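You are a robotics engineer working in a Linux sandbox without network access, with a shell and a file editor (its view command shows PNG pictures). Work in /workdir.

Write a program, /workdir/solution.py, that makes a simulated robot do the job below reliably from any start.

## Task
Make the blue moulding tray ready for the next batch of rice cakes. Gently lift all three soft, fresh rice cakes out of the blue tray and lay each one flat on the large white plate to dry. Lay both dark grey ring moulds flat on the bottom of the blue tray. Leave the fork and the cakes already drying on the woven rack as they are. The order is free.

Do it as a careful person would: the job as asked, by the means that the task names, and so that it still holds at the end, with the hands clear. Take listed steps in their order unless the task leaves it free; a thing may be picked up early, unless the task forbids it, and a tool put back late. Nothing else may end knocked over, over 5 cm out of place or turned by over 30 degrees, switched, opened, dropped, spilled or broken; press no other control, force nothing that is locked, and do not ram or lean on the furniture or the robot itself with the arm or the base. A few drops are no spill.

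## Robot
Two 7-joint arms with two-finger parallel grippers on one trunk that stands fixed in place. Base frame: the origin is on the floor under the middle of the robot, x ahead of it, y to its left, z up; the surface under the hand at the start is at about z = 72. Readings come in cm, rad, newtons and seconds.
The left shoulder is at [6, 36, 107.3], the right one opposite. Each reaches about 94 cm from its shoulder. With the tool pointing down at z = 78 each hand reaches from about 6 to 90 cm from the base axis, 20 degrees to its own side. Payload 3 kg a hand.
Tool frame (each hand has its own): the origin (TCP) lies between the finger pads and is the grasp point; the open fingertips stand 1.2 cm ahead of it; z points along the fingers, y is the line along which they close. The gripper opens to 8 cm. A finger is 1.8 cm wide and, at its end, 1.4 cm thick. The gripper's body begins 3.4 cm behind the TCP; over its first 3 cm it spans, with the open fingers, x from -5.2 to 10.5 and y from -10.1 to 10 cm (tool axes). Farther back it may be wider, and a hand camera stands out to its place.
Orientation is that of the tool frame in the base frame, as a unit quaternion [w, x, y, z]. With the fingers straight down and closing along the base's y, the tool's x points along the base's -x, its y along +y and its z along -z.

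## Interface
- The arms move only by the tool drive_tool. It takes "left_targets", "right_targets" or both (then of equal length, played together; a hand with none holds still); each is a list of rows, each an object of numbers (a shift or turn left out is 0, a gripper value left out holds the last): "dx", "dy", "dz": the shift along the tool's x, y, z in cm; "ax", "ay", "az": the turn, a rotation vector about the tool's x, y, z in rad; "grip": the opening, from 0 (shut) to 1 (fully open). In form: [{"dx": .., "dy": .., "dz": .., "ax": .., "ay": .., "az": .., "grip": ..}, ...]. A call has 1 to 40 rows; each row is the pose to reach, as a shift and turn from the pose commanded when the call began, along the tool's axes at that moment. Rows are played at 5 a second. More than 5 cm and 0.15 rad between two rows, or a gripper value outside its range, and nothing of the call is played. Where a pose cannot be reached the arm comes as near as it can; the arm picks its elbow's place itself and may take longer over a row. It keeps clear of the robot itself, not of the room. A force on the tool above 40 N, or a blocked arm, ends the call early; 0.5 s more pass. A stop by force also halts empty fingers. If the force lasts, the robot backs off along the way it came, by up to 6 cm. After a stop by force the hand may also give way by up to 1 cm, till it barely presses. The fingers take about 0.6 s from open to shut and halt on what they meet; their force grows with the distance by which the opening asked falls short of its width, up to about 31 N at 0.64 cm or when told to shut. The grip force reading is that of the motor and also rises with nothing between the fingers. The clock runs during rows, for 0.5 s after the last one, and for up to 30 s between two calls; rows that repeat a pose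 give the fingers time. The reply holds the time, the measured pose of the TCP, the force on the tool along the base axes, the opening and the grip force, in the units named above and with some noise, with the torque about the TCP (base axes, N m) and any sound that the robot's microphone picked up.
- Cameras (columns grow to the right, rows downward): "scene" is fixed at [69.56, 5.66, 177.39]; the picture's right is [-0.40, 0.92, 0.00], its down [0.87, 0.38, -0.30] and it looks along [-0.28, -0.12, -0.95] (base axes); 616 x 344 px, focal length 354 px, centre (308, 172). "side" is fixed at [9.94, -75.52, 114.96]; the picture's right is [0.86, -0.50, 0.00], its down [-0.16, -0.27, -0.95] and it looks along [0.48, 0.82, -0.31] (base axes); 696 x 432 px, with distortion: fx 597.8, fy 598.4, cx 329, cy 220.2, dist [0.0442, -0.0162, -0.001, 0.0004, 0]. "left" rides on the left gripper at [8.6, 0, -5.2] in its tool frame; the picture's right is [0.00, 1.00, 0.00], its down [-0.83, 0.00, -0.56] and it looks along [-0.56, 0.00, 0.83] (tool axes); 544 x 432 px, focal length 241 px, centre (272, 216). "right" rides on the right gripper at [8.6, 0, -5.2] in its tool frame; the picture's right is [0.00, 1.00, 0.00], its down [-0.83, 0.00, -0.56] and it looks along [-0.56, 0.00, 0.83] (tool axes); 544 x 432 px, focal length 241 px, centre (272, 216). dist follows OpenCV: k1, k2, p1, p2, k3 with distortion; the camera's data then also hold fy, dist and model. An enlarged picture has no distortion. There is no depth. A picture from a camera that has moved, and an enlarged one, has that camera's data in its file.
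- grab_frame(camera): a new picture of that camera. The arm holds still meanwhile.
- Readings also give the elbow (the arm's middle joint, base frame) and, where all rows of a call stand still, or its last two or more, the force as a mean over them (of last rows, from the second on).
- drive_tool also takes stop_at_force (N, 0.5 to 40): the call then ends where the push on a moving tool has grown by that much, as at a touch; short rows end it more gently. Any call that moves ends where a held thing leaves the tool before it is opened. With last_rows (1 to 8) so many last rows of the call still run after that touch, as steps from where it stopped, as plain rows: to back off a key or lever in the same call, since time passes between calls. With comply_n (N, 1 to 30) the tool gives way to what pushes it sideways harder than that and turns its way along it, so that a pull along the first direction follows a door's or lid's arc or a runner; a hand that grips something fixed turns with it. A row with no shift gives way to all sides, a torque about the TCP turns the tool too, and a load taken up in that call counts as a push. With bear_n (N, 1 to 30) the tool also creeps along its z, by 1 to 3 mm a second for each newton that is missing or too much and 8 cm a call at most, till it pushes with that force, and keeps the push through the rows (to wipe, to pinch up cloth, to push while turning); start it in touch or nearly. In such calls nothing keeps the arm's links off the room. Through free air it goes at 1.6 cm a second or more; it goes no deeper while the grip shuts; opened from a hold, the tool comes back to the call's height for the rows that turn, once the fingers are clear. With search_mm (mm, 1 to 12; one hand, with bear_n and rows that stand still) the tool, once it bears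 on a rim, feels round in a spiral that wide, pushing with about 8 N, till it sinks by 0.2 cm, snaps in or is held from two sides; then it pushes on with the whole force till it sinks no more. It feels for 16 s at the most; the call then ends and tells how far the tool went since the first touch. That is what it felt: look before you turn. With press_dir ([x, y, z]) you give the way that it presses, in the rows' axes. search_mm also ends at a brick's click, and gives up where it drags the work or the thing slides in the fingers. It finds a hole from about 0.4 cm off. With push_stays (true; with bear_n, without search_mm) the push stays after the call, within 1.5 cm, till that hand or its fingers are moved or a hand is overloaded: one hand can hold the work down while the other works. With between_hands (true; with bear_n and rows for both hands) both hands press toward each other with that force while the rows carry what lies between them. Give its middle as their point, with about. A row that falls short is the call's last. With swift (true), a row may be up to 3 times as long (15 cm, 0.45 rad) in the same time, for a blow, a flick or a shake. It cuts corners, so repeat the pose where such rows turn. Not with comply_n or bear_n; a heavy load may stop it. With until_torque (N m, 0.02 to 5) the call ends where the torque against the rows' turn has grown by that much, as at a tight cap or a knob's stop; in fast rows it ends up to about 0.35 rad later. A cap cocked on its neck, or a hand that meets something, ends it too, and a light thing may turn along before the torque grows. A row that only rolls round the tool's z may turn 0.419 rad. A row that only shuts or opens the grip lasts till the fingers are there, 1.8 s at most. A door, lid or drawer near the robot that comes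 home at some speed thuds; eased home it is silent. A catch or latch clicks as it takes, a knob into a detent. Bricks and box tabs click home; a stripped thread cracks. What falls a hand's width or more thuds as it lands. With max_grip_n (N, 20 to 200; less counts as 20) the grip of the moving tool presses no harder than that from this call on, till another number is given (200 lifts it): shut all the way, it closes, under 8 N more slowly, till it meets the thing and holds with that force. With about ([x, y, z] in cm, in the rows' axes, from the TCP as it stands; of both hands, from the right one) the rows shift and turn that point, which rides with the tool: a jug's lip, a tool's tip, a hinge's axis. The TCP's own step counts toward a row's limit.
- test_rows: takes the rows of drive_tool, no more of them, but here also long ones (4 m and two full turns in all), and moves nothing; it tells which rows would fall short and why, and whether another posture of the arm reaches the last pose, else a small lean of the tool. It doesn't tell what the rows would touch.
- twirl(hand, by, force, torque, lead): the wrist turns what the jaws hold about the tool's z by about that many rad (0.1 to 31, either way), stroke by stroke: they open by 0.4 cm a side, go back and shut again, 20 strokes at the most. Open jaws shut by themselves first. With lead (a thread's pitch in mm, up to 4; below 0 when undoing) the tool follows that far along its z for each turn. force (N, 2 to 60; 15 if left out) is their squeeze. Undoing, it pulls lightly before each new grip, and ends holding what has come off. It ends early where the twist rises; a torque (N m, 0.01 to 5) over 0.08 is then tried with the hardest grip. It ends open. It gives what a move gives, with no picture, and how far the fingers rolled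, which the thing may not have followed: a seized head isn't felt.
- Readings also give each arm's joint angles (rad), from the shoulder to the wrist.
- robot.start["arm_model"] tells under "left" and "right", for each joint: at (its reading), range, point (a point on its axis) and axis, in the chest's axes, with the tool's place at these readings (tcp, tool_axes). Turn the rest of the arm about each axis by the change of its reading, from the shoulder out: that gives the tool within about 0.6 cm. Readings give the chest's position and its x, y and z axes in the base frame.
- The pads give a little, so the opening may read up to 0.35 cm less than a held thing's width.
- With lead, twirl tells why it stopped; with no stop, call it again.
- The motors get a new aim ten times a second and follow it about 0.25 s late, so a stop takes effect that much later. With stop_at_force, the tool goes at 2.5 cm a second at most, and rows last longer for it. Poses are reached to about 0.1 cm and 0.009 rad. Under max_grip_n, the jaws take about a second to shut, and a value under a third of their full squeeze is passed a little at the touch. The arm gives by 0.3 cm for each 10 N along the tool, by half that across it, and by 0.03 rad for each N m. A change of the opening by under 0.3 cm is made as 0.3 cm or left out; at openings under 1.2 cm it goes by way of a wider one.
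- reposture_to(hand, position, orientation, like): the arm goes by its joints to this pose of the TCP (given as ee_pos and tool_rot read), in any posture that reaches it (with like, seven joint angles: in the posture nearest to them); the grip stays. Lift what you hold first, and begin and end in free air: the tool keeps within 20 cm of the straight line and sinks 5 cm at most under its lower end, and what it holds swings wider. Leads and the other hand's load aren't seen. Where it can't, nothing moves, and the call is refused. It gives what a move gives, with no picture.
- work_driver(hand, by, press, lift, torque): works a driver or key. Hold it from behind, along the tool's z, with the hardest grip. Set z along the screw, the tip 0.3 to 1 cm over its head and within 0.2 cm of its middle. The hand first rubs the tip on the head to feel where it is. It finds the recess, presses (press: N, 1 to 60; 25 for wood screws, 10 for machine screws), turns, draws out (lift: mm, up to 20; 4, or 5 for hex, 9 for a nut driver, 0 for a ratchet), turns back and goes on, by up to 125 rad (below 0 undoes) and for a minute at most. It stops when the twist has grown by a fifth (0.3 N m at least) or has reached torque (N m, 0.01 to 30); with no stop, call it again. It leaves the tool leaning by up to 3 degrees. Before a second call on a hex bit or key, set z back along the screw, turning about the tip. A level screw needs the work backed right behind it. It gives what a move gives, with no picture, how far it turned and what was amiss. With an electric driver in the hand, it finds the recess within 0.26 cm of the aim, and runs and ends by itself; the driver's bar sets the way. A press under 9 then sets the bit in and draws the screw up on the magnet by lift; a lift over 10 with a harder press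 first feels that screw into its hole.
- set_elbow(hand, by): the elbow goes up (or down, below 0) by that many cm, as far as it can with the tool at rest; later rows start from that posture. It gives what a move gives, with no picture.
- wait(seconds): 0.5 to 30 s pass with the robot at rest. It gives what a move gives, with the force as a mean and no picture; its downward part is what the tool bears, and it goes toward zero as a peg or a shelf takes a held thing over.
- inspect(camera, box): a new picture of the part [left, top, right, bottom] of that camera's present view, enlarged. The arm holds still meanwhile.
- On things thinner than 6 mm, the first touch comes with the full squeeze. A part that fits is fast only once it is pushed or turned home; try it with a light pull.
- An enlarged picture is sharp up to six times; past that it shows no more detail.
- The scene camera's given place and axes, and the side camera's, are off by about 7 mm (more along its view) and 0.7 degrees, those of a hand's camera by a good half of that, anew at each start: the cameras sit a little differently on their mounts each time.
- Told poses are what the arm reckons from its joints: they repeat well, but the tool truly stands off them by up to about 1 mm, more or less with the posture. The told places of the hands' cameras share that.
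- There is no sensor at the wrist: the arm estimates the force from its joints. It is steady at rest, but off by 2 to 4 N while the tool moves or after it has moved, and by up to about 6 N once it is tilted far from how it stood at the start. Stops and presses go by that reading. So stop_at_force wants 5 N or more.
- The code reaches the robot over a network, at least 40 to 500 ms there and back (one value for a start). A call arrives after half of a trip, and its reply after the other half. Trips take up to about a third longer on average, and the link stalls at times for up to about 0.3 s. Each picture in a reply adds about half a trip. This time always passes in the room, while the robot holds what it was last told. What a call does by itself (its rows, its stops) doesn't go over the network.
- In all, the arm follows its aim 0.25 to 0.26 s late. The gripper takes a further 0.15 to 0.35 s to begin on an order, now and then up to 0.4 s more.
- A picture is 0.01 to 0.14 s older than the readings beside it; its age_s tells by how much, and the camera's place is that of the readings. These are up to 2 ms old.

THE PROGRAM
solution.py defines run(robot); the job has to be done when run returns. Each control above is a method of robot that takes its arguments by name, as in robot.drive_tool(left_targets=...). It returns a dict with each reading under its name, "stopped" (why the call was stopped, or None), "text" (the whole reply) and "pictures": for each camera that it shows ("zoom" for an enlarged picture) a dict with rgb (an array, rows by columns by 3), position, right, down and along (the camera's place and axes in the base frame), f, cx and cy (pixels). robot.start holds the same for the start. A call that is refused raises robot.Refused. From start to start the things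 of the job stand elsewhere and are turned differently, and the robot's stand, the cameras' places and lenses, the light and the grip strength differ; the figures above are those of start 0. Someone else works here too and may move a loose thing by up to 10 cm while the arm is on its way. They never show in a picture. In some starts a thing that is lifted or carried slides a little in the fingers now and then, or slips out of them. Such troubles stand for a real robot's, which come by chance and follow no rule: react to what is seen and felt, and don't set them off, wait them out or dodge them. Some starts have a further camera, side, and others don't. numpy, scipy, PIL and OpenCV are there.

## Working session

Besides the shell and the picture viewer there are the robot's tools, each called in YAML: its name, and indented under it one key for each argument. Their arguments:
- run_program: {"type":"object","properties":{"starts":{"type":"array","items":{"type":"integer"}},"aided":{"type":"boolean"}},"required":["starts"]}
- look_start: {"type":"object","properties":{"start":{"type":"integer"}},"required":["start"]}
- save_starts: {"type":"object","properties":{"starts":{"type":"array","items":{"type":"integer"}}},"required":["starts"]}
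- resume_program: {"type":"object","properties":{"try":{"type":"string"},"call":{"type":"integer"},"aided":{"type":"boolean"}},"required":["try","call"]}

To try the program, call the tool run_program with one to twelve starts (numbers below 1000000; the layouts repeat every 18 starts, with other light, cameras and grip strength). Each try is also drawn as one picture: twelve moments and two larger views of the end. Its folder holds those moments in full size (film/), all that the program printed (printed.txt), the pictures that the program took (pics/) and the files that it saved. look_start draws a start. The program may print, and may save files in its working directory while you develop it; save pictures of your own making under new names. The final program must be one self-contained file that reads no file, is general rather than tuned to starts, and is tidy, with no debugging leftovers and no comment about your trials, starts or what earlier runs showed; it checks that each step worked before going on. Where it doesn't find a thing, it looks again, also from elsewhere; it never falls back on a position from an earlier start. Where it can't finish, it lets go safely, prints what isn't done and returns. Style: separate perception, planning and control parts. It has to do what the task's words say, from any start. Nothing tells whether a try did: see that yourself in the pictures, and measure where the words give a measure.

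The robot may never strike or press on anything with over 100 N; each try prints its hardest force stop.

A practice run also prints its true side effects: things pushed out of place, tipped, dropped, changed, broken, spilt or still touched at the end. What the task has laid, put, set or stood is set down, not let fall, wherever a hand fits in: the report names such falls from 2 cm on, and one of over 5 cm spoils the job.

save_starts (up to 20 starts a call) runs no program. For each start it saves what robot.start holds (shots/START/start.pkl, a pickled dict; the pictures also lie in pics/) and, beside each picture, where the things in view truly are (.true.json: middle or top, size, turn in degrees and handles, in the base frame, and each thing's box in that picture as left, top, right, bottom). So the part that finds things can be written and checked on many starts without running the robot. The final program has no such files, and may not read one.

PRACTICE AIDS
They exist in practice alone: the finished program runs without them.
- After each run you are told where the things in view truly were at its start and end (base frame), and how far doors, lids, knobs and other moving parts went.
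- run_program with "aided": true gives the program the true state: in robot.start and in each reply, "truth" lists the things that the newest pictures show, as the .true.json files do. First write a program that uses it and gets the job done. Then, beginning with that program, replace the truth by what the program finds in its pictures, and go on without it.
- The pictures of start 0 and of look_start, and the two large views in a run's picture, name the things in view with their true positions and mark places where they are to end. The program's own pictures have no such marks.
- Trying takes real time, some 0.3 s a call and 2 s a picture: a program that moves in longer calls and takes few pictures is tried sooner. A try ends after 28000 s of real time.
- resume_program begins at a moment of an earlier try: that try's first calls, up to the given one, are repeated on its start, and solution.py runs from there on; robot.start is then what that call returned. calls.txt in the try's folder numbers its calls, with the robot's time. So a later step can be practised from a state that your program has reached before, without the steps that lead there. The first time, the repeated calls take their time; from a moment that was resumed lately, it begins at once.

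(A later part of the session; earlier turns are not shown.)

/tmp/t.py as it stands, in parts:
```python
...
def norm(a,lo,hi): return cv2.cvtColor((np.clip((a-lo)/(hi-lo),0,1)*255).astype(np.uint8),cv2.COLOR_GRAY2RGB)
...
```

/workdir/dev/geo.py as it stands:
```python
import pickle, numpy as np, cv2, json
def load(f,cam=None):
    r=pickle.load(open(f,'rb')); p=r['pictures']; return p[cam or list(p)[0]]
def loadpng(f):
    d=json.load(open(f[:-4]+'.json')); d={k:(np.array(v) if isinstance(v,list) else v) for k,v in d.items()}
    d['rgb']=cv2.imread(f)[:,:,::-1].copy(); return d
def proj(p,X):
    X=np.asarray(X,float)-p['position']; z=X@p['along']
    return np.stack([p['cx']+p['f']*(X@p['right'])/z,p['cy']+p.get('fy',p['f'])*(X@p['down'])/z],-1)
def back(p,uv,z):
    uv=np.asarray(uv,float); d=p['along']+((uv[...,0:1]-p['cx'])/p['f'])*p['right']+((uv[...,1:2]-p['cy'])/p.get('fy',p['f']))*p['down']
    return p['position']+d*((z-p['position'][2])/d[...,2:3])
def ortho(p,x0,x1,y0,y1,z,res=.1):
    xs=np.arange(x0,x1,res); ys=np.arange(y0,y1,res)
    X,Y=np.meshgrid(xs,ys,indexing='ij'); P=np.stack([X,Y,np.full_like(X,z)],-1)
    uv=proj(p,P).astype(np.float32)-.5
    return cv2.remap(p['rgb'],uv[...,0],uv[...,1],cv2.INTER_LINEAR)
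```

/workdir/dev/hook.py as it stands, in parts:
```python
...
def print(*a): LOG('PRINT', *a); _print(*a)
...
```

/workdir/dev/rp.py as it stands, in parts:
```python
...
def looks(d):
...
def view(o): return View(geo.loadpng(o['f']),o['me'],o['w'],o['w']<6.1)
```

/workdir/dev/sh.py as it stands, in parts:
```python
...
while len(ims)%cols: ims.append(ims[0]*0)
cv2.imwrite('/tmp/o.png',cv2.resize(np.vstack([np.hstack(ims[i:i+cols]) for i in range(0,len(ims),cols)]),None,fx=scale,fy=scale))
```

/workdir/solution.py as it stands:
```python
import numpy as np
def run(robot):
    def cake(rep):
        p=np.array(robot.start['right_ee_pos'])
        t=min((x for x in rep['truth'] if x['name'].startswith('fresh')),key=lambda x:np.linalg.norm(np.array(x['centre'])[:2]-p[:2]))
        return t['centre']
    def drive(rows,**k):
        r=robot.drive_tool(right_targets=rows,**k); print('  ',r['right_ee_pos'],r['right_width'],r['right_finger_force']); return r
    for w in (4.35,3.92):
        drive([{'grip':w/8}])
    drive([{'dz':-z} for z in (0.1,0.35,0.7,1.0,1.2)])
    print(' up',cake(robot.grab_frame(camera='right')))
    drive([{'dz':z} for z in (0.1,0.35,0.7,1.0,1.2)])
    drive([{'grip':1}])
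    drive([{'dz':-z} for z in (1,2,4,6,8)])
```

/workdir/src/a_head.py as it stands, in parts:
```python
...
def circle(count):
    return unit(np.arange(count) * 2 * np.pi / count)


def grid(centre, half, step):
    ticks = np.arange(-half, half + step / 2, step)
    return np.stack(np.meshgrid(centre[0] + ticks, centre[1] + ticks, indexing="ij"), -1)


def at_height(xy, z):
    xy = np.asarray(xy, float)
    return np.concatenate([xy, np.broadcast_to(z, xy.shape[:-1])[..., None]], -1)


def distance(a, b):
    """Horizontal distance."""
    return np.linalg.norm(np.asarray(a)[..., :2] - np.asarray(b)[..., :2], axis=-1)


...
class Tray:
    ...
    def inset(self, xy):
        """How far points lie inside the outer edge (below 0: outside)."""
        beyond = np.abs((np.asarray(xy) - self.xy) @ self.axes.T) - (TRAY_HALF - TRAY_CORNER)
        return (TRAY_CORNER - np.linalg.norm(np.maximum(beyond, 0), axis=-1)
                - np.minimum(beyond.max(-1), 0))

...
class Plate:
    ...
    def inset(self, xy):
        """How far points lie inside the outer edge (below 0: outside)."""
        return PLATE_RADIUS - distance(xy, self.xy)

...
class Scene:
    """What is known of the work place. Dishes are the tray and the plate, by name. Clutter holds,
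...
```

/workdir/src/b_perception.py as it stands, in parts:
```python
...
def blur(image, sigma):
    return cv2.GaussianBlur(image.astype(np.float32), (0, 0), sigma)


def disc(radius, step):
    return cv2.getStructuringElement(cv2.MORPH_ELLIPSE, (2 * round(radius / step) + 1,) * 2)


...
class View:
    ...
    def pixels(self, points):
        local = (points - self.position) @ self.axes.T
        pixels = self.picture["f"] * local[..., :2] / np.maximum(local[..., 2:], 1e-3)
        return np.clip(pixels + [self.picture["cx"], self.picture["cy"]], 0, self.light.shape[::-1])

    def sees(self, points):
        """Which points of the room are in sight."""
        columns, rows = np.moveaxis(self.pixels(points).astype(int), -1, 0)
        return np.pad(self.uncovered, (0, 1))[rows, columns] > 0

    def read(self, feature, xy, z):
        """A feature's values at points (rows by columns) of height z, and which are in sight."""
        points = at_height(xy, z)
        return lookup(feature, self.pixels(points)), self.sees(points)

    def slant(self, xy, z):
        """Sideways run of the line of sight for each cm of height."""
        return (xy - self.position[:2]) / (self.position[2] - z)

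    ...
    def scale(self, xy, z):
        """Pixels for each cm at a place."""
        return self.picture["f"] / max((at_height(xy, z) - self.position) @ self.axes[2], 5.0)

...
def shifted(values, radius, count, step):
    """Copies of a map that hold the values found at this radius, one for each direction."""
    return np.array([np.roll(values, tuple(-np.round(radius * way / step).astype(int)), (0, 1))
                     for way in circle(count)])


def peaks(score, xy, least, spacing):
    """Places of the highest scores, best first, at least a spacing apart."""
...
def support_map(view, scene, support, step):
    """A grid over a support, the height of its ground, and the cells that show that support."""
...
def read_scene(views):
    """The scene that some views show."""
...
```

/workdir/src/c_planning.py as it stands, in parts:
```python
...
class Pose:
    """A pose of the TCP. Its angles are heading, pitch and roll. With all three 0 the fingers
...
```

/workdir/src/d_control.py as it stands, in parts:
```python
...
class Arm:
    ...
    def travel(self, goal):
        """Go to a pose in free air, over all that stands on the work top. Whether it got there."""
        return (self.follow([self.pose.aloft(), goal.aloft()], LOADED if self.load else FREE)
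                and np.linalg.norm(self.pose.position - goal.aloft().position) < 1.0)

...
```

```bash
cd /workdir && cat > dev/ev_rack.py <<'E'
exec(open('/workdir/dev/rp.py').read())
import pickle,cv2
from multiprocessing import Pool
COL=np.array([(26.3,23.0),(31.9,23.7),(37.6,24.7),(43.5,25.5),(49.4,24.3),(55.7,23.1),(62.0,23.6),(67.4,23.7),(72.7,23.7)])
per=pickle.load(open('/workdir/dev/dry.pkl','rb'))
ref=np.concatenate([COL,[(49.2,30.1),(55.6,29.0),(62.1,29.2),(44.0,31.1),(67.3,28.9)]])
OFF={s:max(((dx,dy) for dx in(-5,0,5) for dy in(-5,0,5)),key=lambda o:(distance((ref+o)[:,None],p).min(1)<0.3).sum()) for s,p in per.items()}
if os.path.exists('/tmp/rackf.py'): exec(open('/tmp/rackf.py').read())
def job(d):
    s=int(d.split('start')[1]); off=np.array(OFF[s%18]); L=[o for o in looks(d) if o['z']>105 and o['w']>7.8]; out=[]
    dishes={}
    for o in L[:2]+L[2::3]:
        v=view(o)
        for n,f in FIND_DISH.items():
            x=f(v)
            if x: dishes[n]=x
        if len(dishes)<2: continue
        sc=Scene(dict(dishes)); found=rack_cakes(v,sc); P=np.array([p for p,_ in found]).reshape(-1,2); S=[s for _,s in found]
        strays=[c for n,c in o['truth'] if n=='fresh' and c[2]<72.99 and dishes['tray'].inset(c[:2])<2 and dishes['plate'].inset(c[:2])<2]
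        for p,sc_ in found:
            r=p-off
            if 22<r[0]<78 and -22<r[1]<19.5 and not any(distance(p,c)<2 for c in strays): out.append(('FP',d[5:],o['n'],p,sc_))
        for kind,cs in (('dry',COL+off),('stray',strays)):
            for c in cs:
                c=np.array(c[:2])
                if v.sees(at_height(c+3*circle(8),73)).all():
                    e=distance(P,c) if len(P) else np.array([9]); i=e.argmin()
                    out.append((kind,d[5:],o['n'],c,S[i] if e[i]<1.5 else 0,e[i],float(np.linalg.norm(v.slant(c,73)))))
    return out
if __name__=='__main__':
    ds=sorted(glob.glob('/workdir/runs/01[0126]_start*')+[d for a in sys.argv[1:] for d in glob.glob(f'/workdir/runs/{a}_start*')])
    R=[r for rs in Pool(8).map(job,[d[9:] for d in ds]) for r in rs]
    fp=sorted([r for r in R if r[0]=='FP'],key=lambda r:-r[4]); print('FP',len(fp)); [print('  ',r[1],r[2],r[3],round(r[4],3)) for r in fp[:10]]
    for k in ('dry','stray'):
        a=np.array([r[4:] for r in R if r[0]==k]); print(k,len(a),'score pct',np.percentile(a[:,0],[1,5,10,25,50,75]).round(3).tolist(),'missed',(a[:,0]==0).mean().round(3),'err',np.percentile(a[a[:,0]>0,1],[50,90,99]))
    for r in R:
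        if r[0]=='stray' and (r[4]<0.06 or r[5]>0.6): print('   ',r[1],r[2],r[3],round(r[4],3),round(r[5],2),round(r[6],2),end=';')
E
cat > /tmp/rackf.py <<'E'
def rack_cakes(view, scene):
    step = 0.2
    xy, ground, shows = support_map(view, scene, "rack", step)
    level = ground + 0.9
    cool, light = (blur(view.read(f, xy, level)[0], 0.6) for f in (view.cool, view.light))
    values = blur(cool + 0.25 * cv2.morphologyEx(light, cv2.MORPH_OPEN, disc(0.9, step)), 1.0)
    inner, outer = (shifted(values, r, 24, step) for r in (1.9, 3.2))
    both = np.logical_and(*(shifted(shows, r, 24, step) for r in (1.9, 3.2)))
    fall = np.clip(np.minimum(inner, blur(values, 3)) - outer, -0.1, 0.2)
    score = (fall * both).sum(0) / np.maximum(both.sum(0), 14) * shows
    score = blur(score, 1)
    return [(p, float(score[(xy == p).all(-1)][0])) for p in peaks(score, xy, 0.04, 4)]
E
nproc; time python3 dev/ev_rack.py
```

```text
2
FP 1349
   016_start54 88 [73.33 13.07] 0.137
   012_start51 57 [78.51 13.15] 0.122
   012_start51 5 [78.49 13.19] 0.119
   012_start51 106 [77.64 13.43] 0.113
   016_start54 5 [73.4  13.08] 0.112
   016_start54 54 [73.42 13.17] 0.112
   016_start54 211 [73.45 12.98] 0.108
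   016_start58 33 [78.62 18.95] 0.104
   016_start58 39 [79.06 18.8 ] 0.103
   016_start58 84 [60.53 19.11] 0.101
dry 1181 score pct [0.104, 0.113, 0.118, 0.129, 0.14, 0.15] missed 0.002 err [0.44 0.82 1.19]
stray 96 score pct [0.0, 0.0, 0.0, 0.072, 0.176, 0.187] missed 0.146 err [0.59 1.28 1.45]
    016_start55 101 [50.5 -6.8] 0.12 0.95 0.61;    016_start55 159 [50.5 -6.8] 0.174 0.77 0.46;    016_start55 185 [50.5 -6.8] 0.124 1.15 0.61;    016_start56 62 [49.  -8.5] 0.045 1.3 0.37;    016_start56 68 [49.  -8.5] 0.073 1.3 0.42;    016_start56 105 [49.  -8.5] 0 12.1 0.59;    016_start56 130 [49.  -8.5] 0.052 1.31 0.37;    016_start56 136 [49.  -8.5] 0 7.28 0.54;    016_start56 170 [49.  -8.5] 0.06 1.29 0.37;    016_start56 176 [49.  -8.5] 0.074 1.3 0.41;    016_start56 198 [49.  -8.5] 0 6.49 0.59;    016_start56 214 [49.  -8.5] 0.058 1.26 0.54;    016_start56 230 [49.  -8.5] 0.05 1.36 0.37;    016_start56 236 [49.  -8.5] 0.068 1.31 0.42;    016_start56 258 [49.  -8.5] 0 11.93 0.59;    016_start56 284 [49.  -8.5] 0 1.63 0.38;    016_start56 291 [49.  -8.5] 0.055 1.27 0.53;    016_start56 328 [49.  -8.5] 0.055 1.45 0.42;    016_start56 366 [49.  -8.5] 0 12.01 0.59;    016_start56 385 [49.  -8.5] 0.053 1.26 0.37;    016_start56 391 [49.  -8.5] 0 11.61 0.54;    016_start56 422 [49.  -8.5] 0.058 1.46 0.42;    016_start56 453 [49.  -8.5] 0 11.91 0.59;    016_start56 472 [49.  -8.5] 0 12.11 0.37;    016_start56 478 [49.  -8.5] 0 10.76 0.54;    016_start56 491 [49.  -8.5] 0 13.3 0.38;    016_start56 498 [49.  -8.5] 0 6.62 0.42;    016_start57 98 [56.3 -7.7] 0.175 0.97 0.79;    016_start57 208 [56.4 -8. ] 0.146 0.78 0.79;    016_start57 323 [56.4 -8. ] 0.153 0.72 0.8;    016_start57 349 [56.4 -8. ] 0.185 0.66 0.56;    016_start57 363 [56.4 -8. ] 0.177 0.75 0.57;    016_start58 33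 [63.   1.5] 0.198 0.77 0.23;    016_start58 39 [63.   1.5] 0.187 0.71 0.75;    016_start58 46 [63.   1.5] 0.185 0.63 0.31;    016_start58 78 [55.3 -2.4] 0.148 0.7 0.53;    016_start58 78 [63.   1.5] 0.188 0.73 0.74;    016_start58 84 [55.3 -2.4] 0.12 0.88 0.65;    016_start58 91 [63.   1.5] 0.197 0.74 0.41;    016_start58 102 [63.   1.5] 0.198 0.78 0.4;    016_start58 108 [55.3 -2.4] 0 7.94 0.76;    016_start58 120 [63.   1.5] 0.198 0.77 0.23;    016_start58 126 [55.3 -2.4] 0.148 0.83 0.58;    016_start58 126 [63.   1.5] 0.192 0.75 0.74;    016_start58 173 [55.3 -2.4] 0.143 0.67 0.53;    016_start58 173 [62.9  1.6] 0.191 0.71 0.74;    016_start58 179 [55.3 -2.4] 0.141 0.74 0.64;    016_start58 186 [62.9  1.6] 0.195 0.73 0.41;    016_start58 212 [62.8  1.5] 0.198 0.79 0.4;    016_start58 218 [55.3 -2.4] 0 6.54 0.76;    016_start58 259 [55.3 -2.4] 0.14 0.8 0.53;    016_start58 259 [62.8  1.5] 0.194 0.76 0.74;    016_start58 265 [55.3 -2.4] 0.152 0.79 0.59;
real	2m4.914s
user	3m38.801s
sys	0m8.304s
```

```bash
cd /workdir && cat > /tmp/t.py <<'E'
exec(open('dev/rp.py').read()); exec(open('/tmp/rackf.py').read())
import cv2
ims=[]
for d,n0,n in (('016_start54',3,88),('012_start51',3,5),('016_start58',3,33),('016_start58',3,84)):
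    L={o['n']:o for o in looks('runs/'+d)}
    sc=read_scene([view(L[3]),view(L[5])]); v=view(L[n])
    im=v.picture['rgb'].copy(); im[v.uncovered==0]=im[v.uncovered==0]//2+np.array([0,0,60],np.uint8)
    for p,s in rack_cakes(v,sc):
        q=v.pixels(at_height(p,72.9)); cv2.putText(im,'%d'%(s*100),(int(q[0])-7,int(q[1])+4),0,0.38,(255,0,0) if s>0.08 else (255,255,0),1)
    ims.append(im)
out=np.vstack([np.hstack(ims[:2]),np.hstack(ims[2:])])
cv2.imwrite('/tmp/o.png',cv2.resize(out[...,::-1],None,fx=1.4,fy=1.4))
E
python3 /tmp/t.py
```

```text
(no output)
```

View /tmp/o.png

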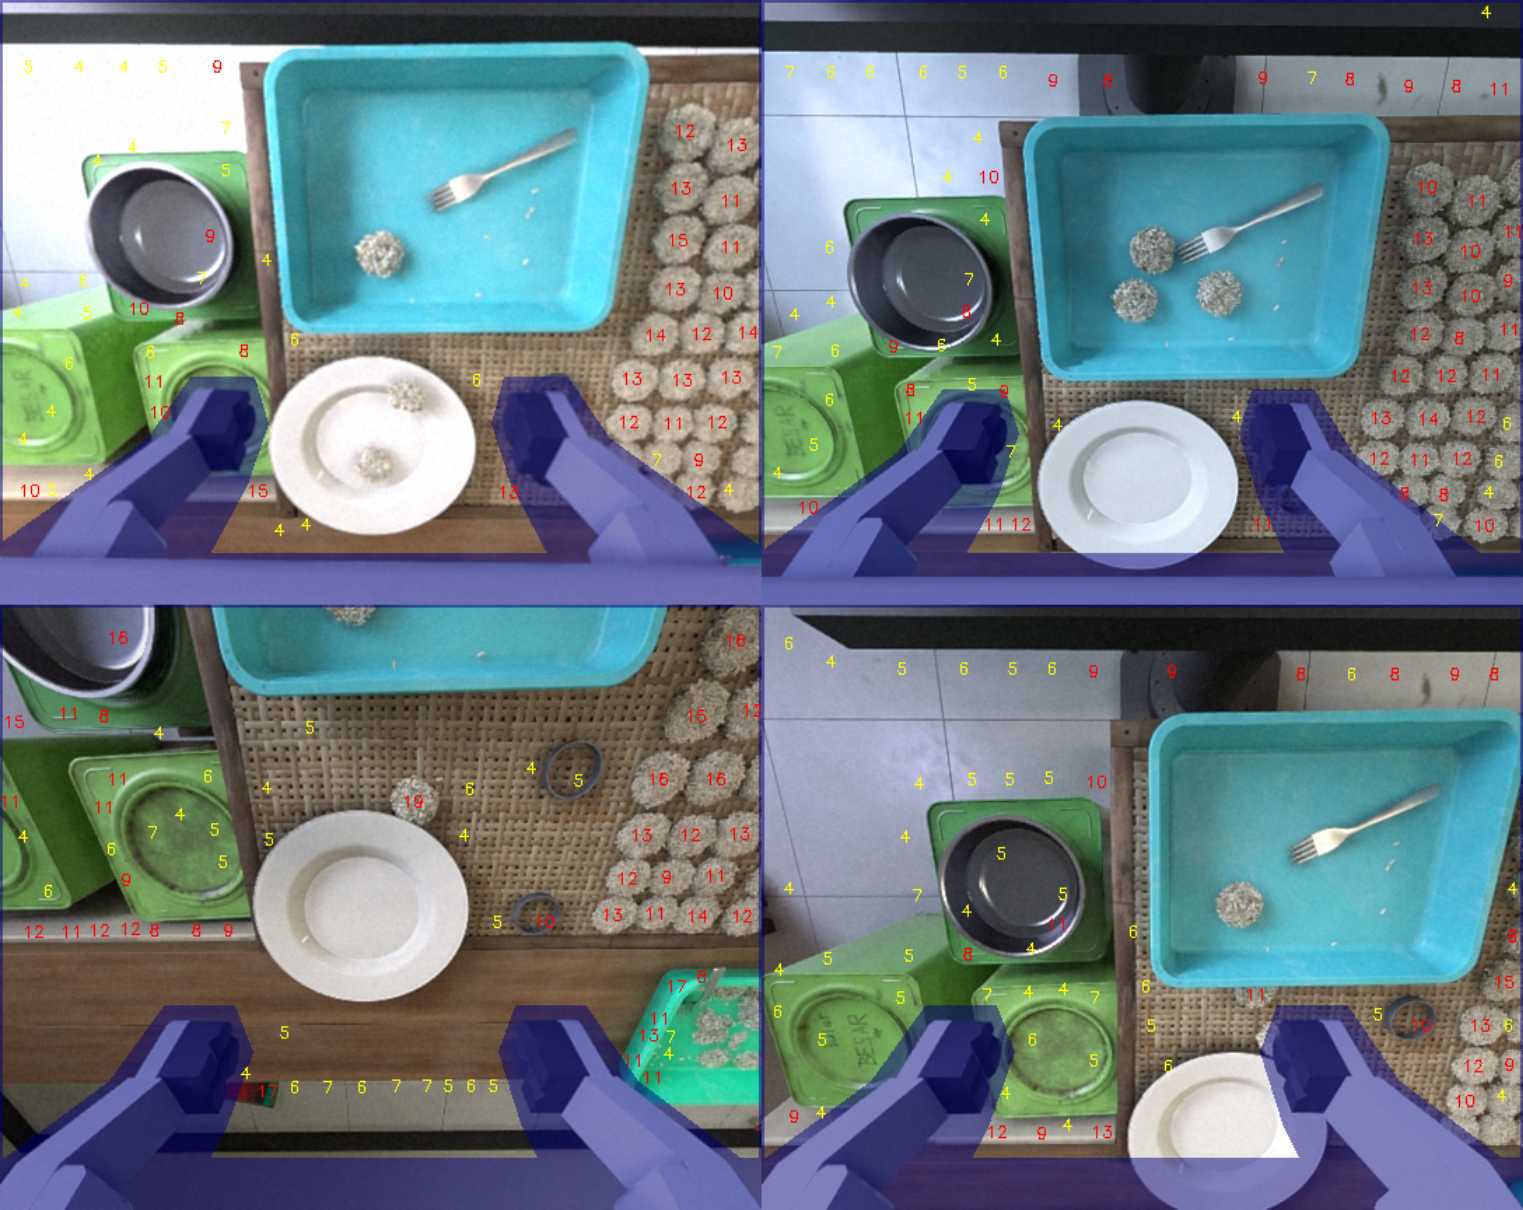

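```bash
cd /workdir && cat > /tmp/t.py <<'E'
exec(open('dev/rp.py').read())
import cv2
tiles=[]
def norm(a,lo,hi): return cv2.cvtColor((np.clip((a-lo)/(hi-lo),0,1)*255).astype(np.uint8),cv2.COLOR_GRAY2RGB)
for s in (54,55,56,57,58,60):
    done=[]
    for o in looks(f'runs/016_start{s}'):
        if o['z']<100 and o['w']>7.8:
            v=view(o); tcp=v.position-(CAMERA_AXES@CAMERA_PLACE)@v.axes
            for n,c in o['truth']:
                if n=='fresh' and c[2]<72.95 and distance(c,tcp)<2.5 and not any(distance(v.position,p)<2 for p in done):
                    done.append(v.position)
                    g=grid(c,5,0.06); rgb=v.read(v.picture['rgb'],g,72.65)[0]; cool=v.read(blur(v.cool,0.1*v.scale(np.array(c[:2]),72.6)),g,72.65)[0]
                    L=v.read(v.light,g,72.65)[0]; op=cv2.morphologyEx(blur(L,2),cv2.MORPH_OPEN,disc(0.9,0.06))
                    f=blur(cool+0.25*op,2)
                    t=np.vstack([rgb,norm(cool-np.percentile(cool,30),-0.1,0.4),norm(f-np.percentile(f,30),-0.1,0.5)])
                    for k in range(3): cv2.circle(t,(83,83+167*k),42,(255,0,0),1)
                    cv2.putText(t,f'{s}:{o["n"]}',(2,12),0,0.45,(255,255,0),1)
                    tiles.append(t)
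print(len(tiles))
while len(tiles)%8: tiles.append(tiles[0]*0)
cv2.imwrite('/tmp/o.png',np.vstack([np.hstack(tiles[i:i+8]) for i in range(0,len(tiles),8)])[...,::-1])
E
python3 /tmp/t.py
```

```text
7
```

View /tmp/o.png

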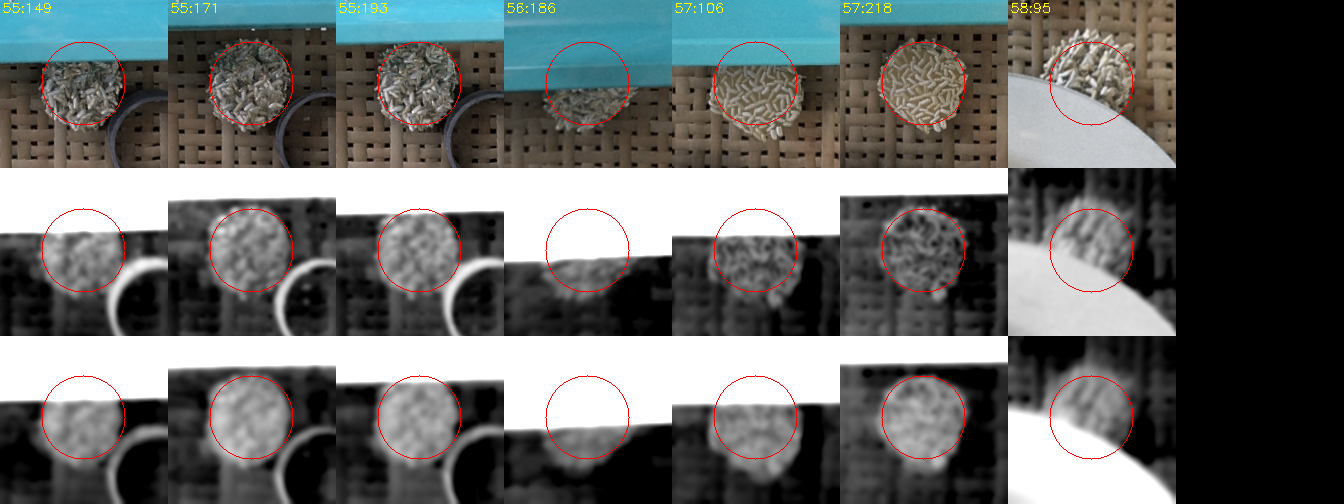

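```bash
cd /workdir && cat > dev/exp_b.py <<'E'

def run(robot):
    np.set_printoptions(precision=2,suppress=True,linewidth=200)
    arm=Arm(robot,'right'); arm.load=CAKE
    print(np.array(robot.start.get('arm_model',{}).get('right',{}).get('range',[])).T)
    def show(t): print(t,arm.pose,np.array(arm.readings['right_joint angles']),arm.readings['right_elbow'],[l[:150] for l in arm.readings['text'].split('\n') if 'short' in l or 'elbow' in l and ':' not in l])
    show('start')
    arm.readings=robot.set_elbow(hand='right',by=25); show('up')
    print(arm.readings['text'][:200])
    print(arm.travel(Pose(np.array([79.5,-7.9,80.8]),np.array([2.4,0,0]))));show('travel')
    print(arm.travel(Pose(np.array([76.8,-1.6,80.8]),np.array([1.5,0,0]))));show('travel')
E
cat src/[a-e]_*.py dev/exp_b.py | grep -v '# DEV$' > solution.py; python3 - <<'E'
import pickle,numpy as np
np.set_printoptions(precision=2,suppress=True,linewidth=200)
s=pickle.load(open('/workdir/shots/0/start.pkl','rb'))
for h in ('left','right'): print(np.array(s['arm_model'][h]['range']).T)
E
```

```text
[[-2.86 -1.73 -2.86  0.1  -2.86 -0.58 -3.65]
 [ 2.86  1.73  2.86  3.04  2.86  3.12  2.08]]
[[-2.86 -1.73 -2.86  0.1  -2.86 -0.58 -3.65]
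 [ 2.86  1.73  2.86  3.04  2.86  3.12  2.08]]
```

resume_program:
  try: "016_start58"
  call: 150
  aided: true

```text
start 58: the program ran to its end; ended at 334 s after 3 calls; force stops 0; side effects: fresh cake is still touched; fresh cake was dropped, not set down; fresh rice cake was let fall 7 cm into its place; picture: runs/018_start58/film.png
truly, at the start (base frame, cm): fresh rice cake middle [38.3, -3.2, 73.0]; dinner plate middle [76.9, -5.1, 73.4], turned -105.0 degrees; fresh rice cake middle [44.4, -5.2, 73.0]; fresh rice cake middle [43.7, 5.1, 73.0]; ring mould middle [59.6, 18.1, 72.6], turned -129.0 degrees; blue tray top [38.9, 2.0, 72.3], turned -89.0 degrees; ring mould middle [77.4, 18.0, 72.6], turned -71.0 degrees; drying rice cake middle [60.7, 28.1, 72.7], turned 67.0 degrees; drying rice cake middle [54.4, 29.3, 72.7], turned -82.0 degrees; drying rice cake middle [60.6, 34.0, 72.7], turned -154.0 degrees; drying rice cake middle [54.2, 35.0, 72.7], turned 144.0 degrees; drying rice cake middle [67.0, 28.6, 72.7], turned 154.0 degrees; drying rice cake middle [48.5, 30.5, 72.8], turned 43.0 degrees; drying rice cake middle [67.1, 34.2, 72.7], turned -110.0 degrees; drying rice cake middle [49.0, 36.1, 72.7], turned -156.0 degrees; drying rice cake middle [60.3, 40.2, 72.7], turned -164.0 degrees
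truly, at the end (base frame, cm): fresh rice cake middle [55.3, -2.4, 72.7]; dinner plate middle [76.9, -5.1, 73.4], turned -105.0 degrees; fresh rice cake middle [44.4, -5.2, 73.0]; fresh rice cake middle [71.1, -1.7, 79.7]; ring mould middle [59.6, 18.1, 72.6], turned -129.0 degrees; blue tray top [38.8, 2.1, 72.3], turned -89.0 degrees; ring mould middle [77.4, 18.0, 72.6], turned -71.0 degrees; drying rice cake middle [72.4, 28.7, 72.8], turned -113.0 degrees; drying rice cake middle [67.0, 28.6, 72.7], turned 154.0 degrees; drying rice cake middle [77.7, 28.7, 72.8], turned 64.0 degrees; drying rice cake middle [60.7, 28.1, 72.7], turned 67.0 degrees; drying rice cake middle [42.6, 47.1, 72.7], turned -136.0 degrees; blue moulding tray middle [38.8, 2.1, 74.6], turned -89.0 degrees; stained tin lid middle [69.8, -29.8, 65.7], turned -88.0 degrees; drying rice cake middle [49.0, 46.9, 72.7], turned -128.0 degrees; drying rice cake middle [48.4, 41.4, 72.7], turned 30.0 degrees
[[-2.86 -1.73 -2.86  0.1  -2.86 -0.58 -3.65]
 [ 2.86  1.73  2.86  3.04  2.86  3.12  2.08]]
start Pose(position=array([68.8 ,  0.04, 80.86]), angles=array([2.15, 0.01, 0.  ])) [ 2.85 -1.72 -1.53  1.34 -1.72  1.57 -1.1 ] [38.3, -36.89, 102.79] ['right hand out of reach, approached as far as the arm can: row 11 (row 11: joint 1, 2 at its end (1 is at the shoulder); short by 0.5 cm and 0.035 rad']
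up Pose(position=array([68.79,  0.04, 80.84]), angles=array([ 2.15,  0.  , -0.  ])) [ 2.86 -1.66 -1.61  1.34 -1.64  1.51 -1.09] [38.5, -36.9, 104.3] []
clock: 331.4
left_ee_pos: [45.21, 44.97, 104.96]
left_tool_rot: [-0.006, 0.002, 1.0, -0.003]
left_contact_force: [-0.7, 0.3, 1.0]
left_torque: [-0.02, 0.14, 0.07]
left_width: 8.0
left_finger_force: 0.
False
travel Pose(position=array([70.26, -1.05, 80.86]), angles=array([2.19, 0.  , 0.  ])) [ 2.86 -1.72 -1.53  1.3  -1.72  1.57 -1.18] [38.32, -36.79, 102.89] ['right hand out of reach, approached as far as the arm can: row 3 (row 3: joint 1, 2 at its end (1 is at the shoulder); short by 0.7 cm and 0.017 rad)']
False
travel Pose(position=array([70.38, -1.08, 80.83]), angles=array([2.16, 0.  , 0.  ])) [ 2.86 -1.72 -1.53  1.29 -1.72  1.57 -1.15] [38.4, -36.69, 102.89] ['right hand out of reach, approached as far as the arm can: row 2 (row 2: joint 1, 2 at its end (1 is at the shoulder); short by 0.5 cm and 0.052 rad)']
```

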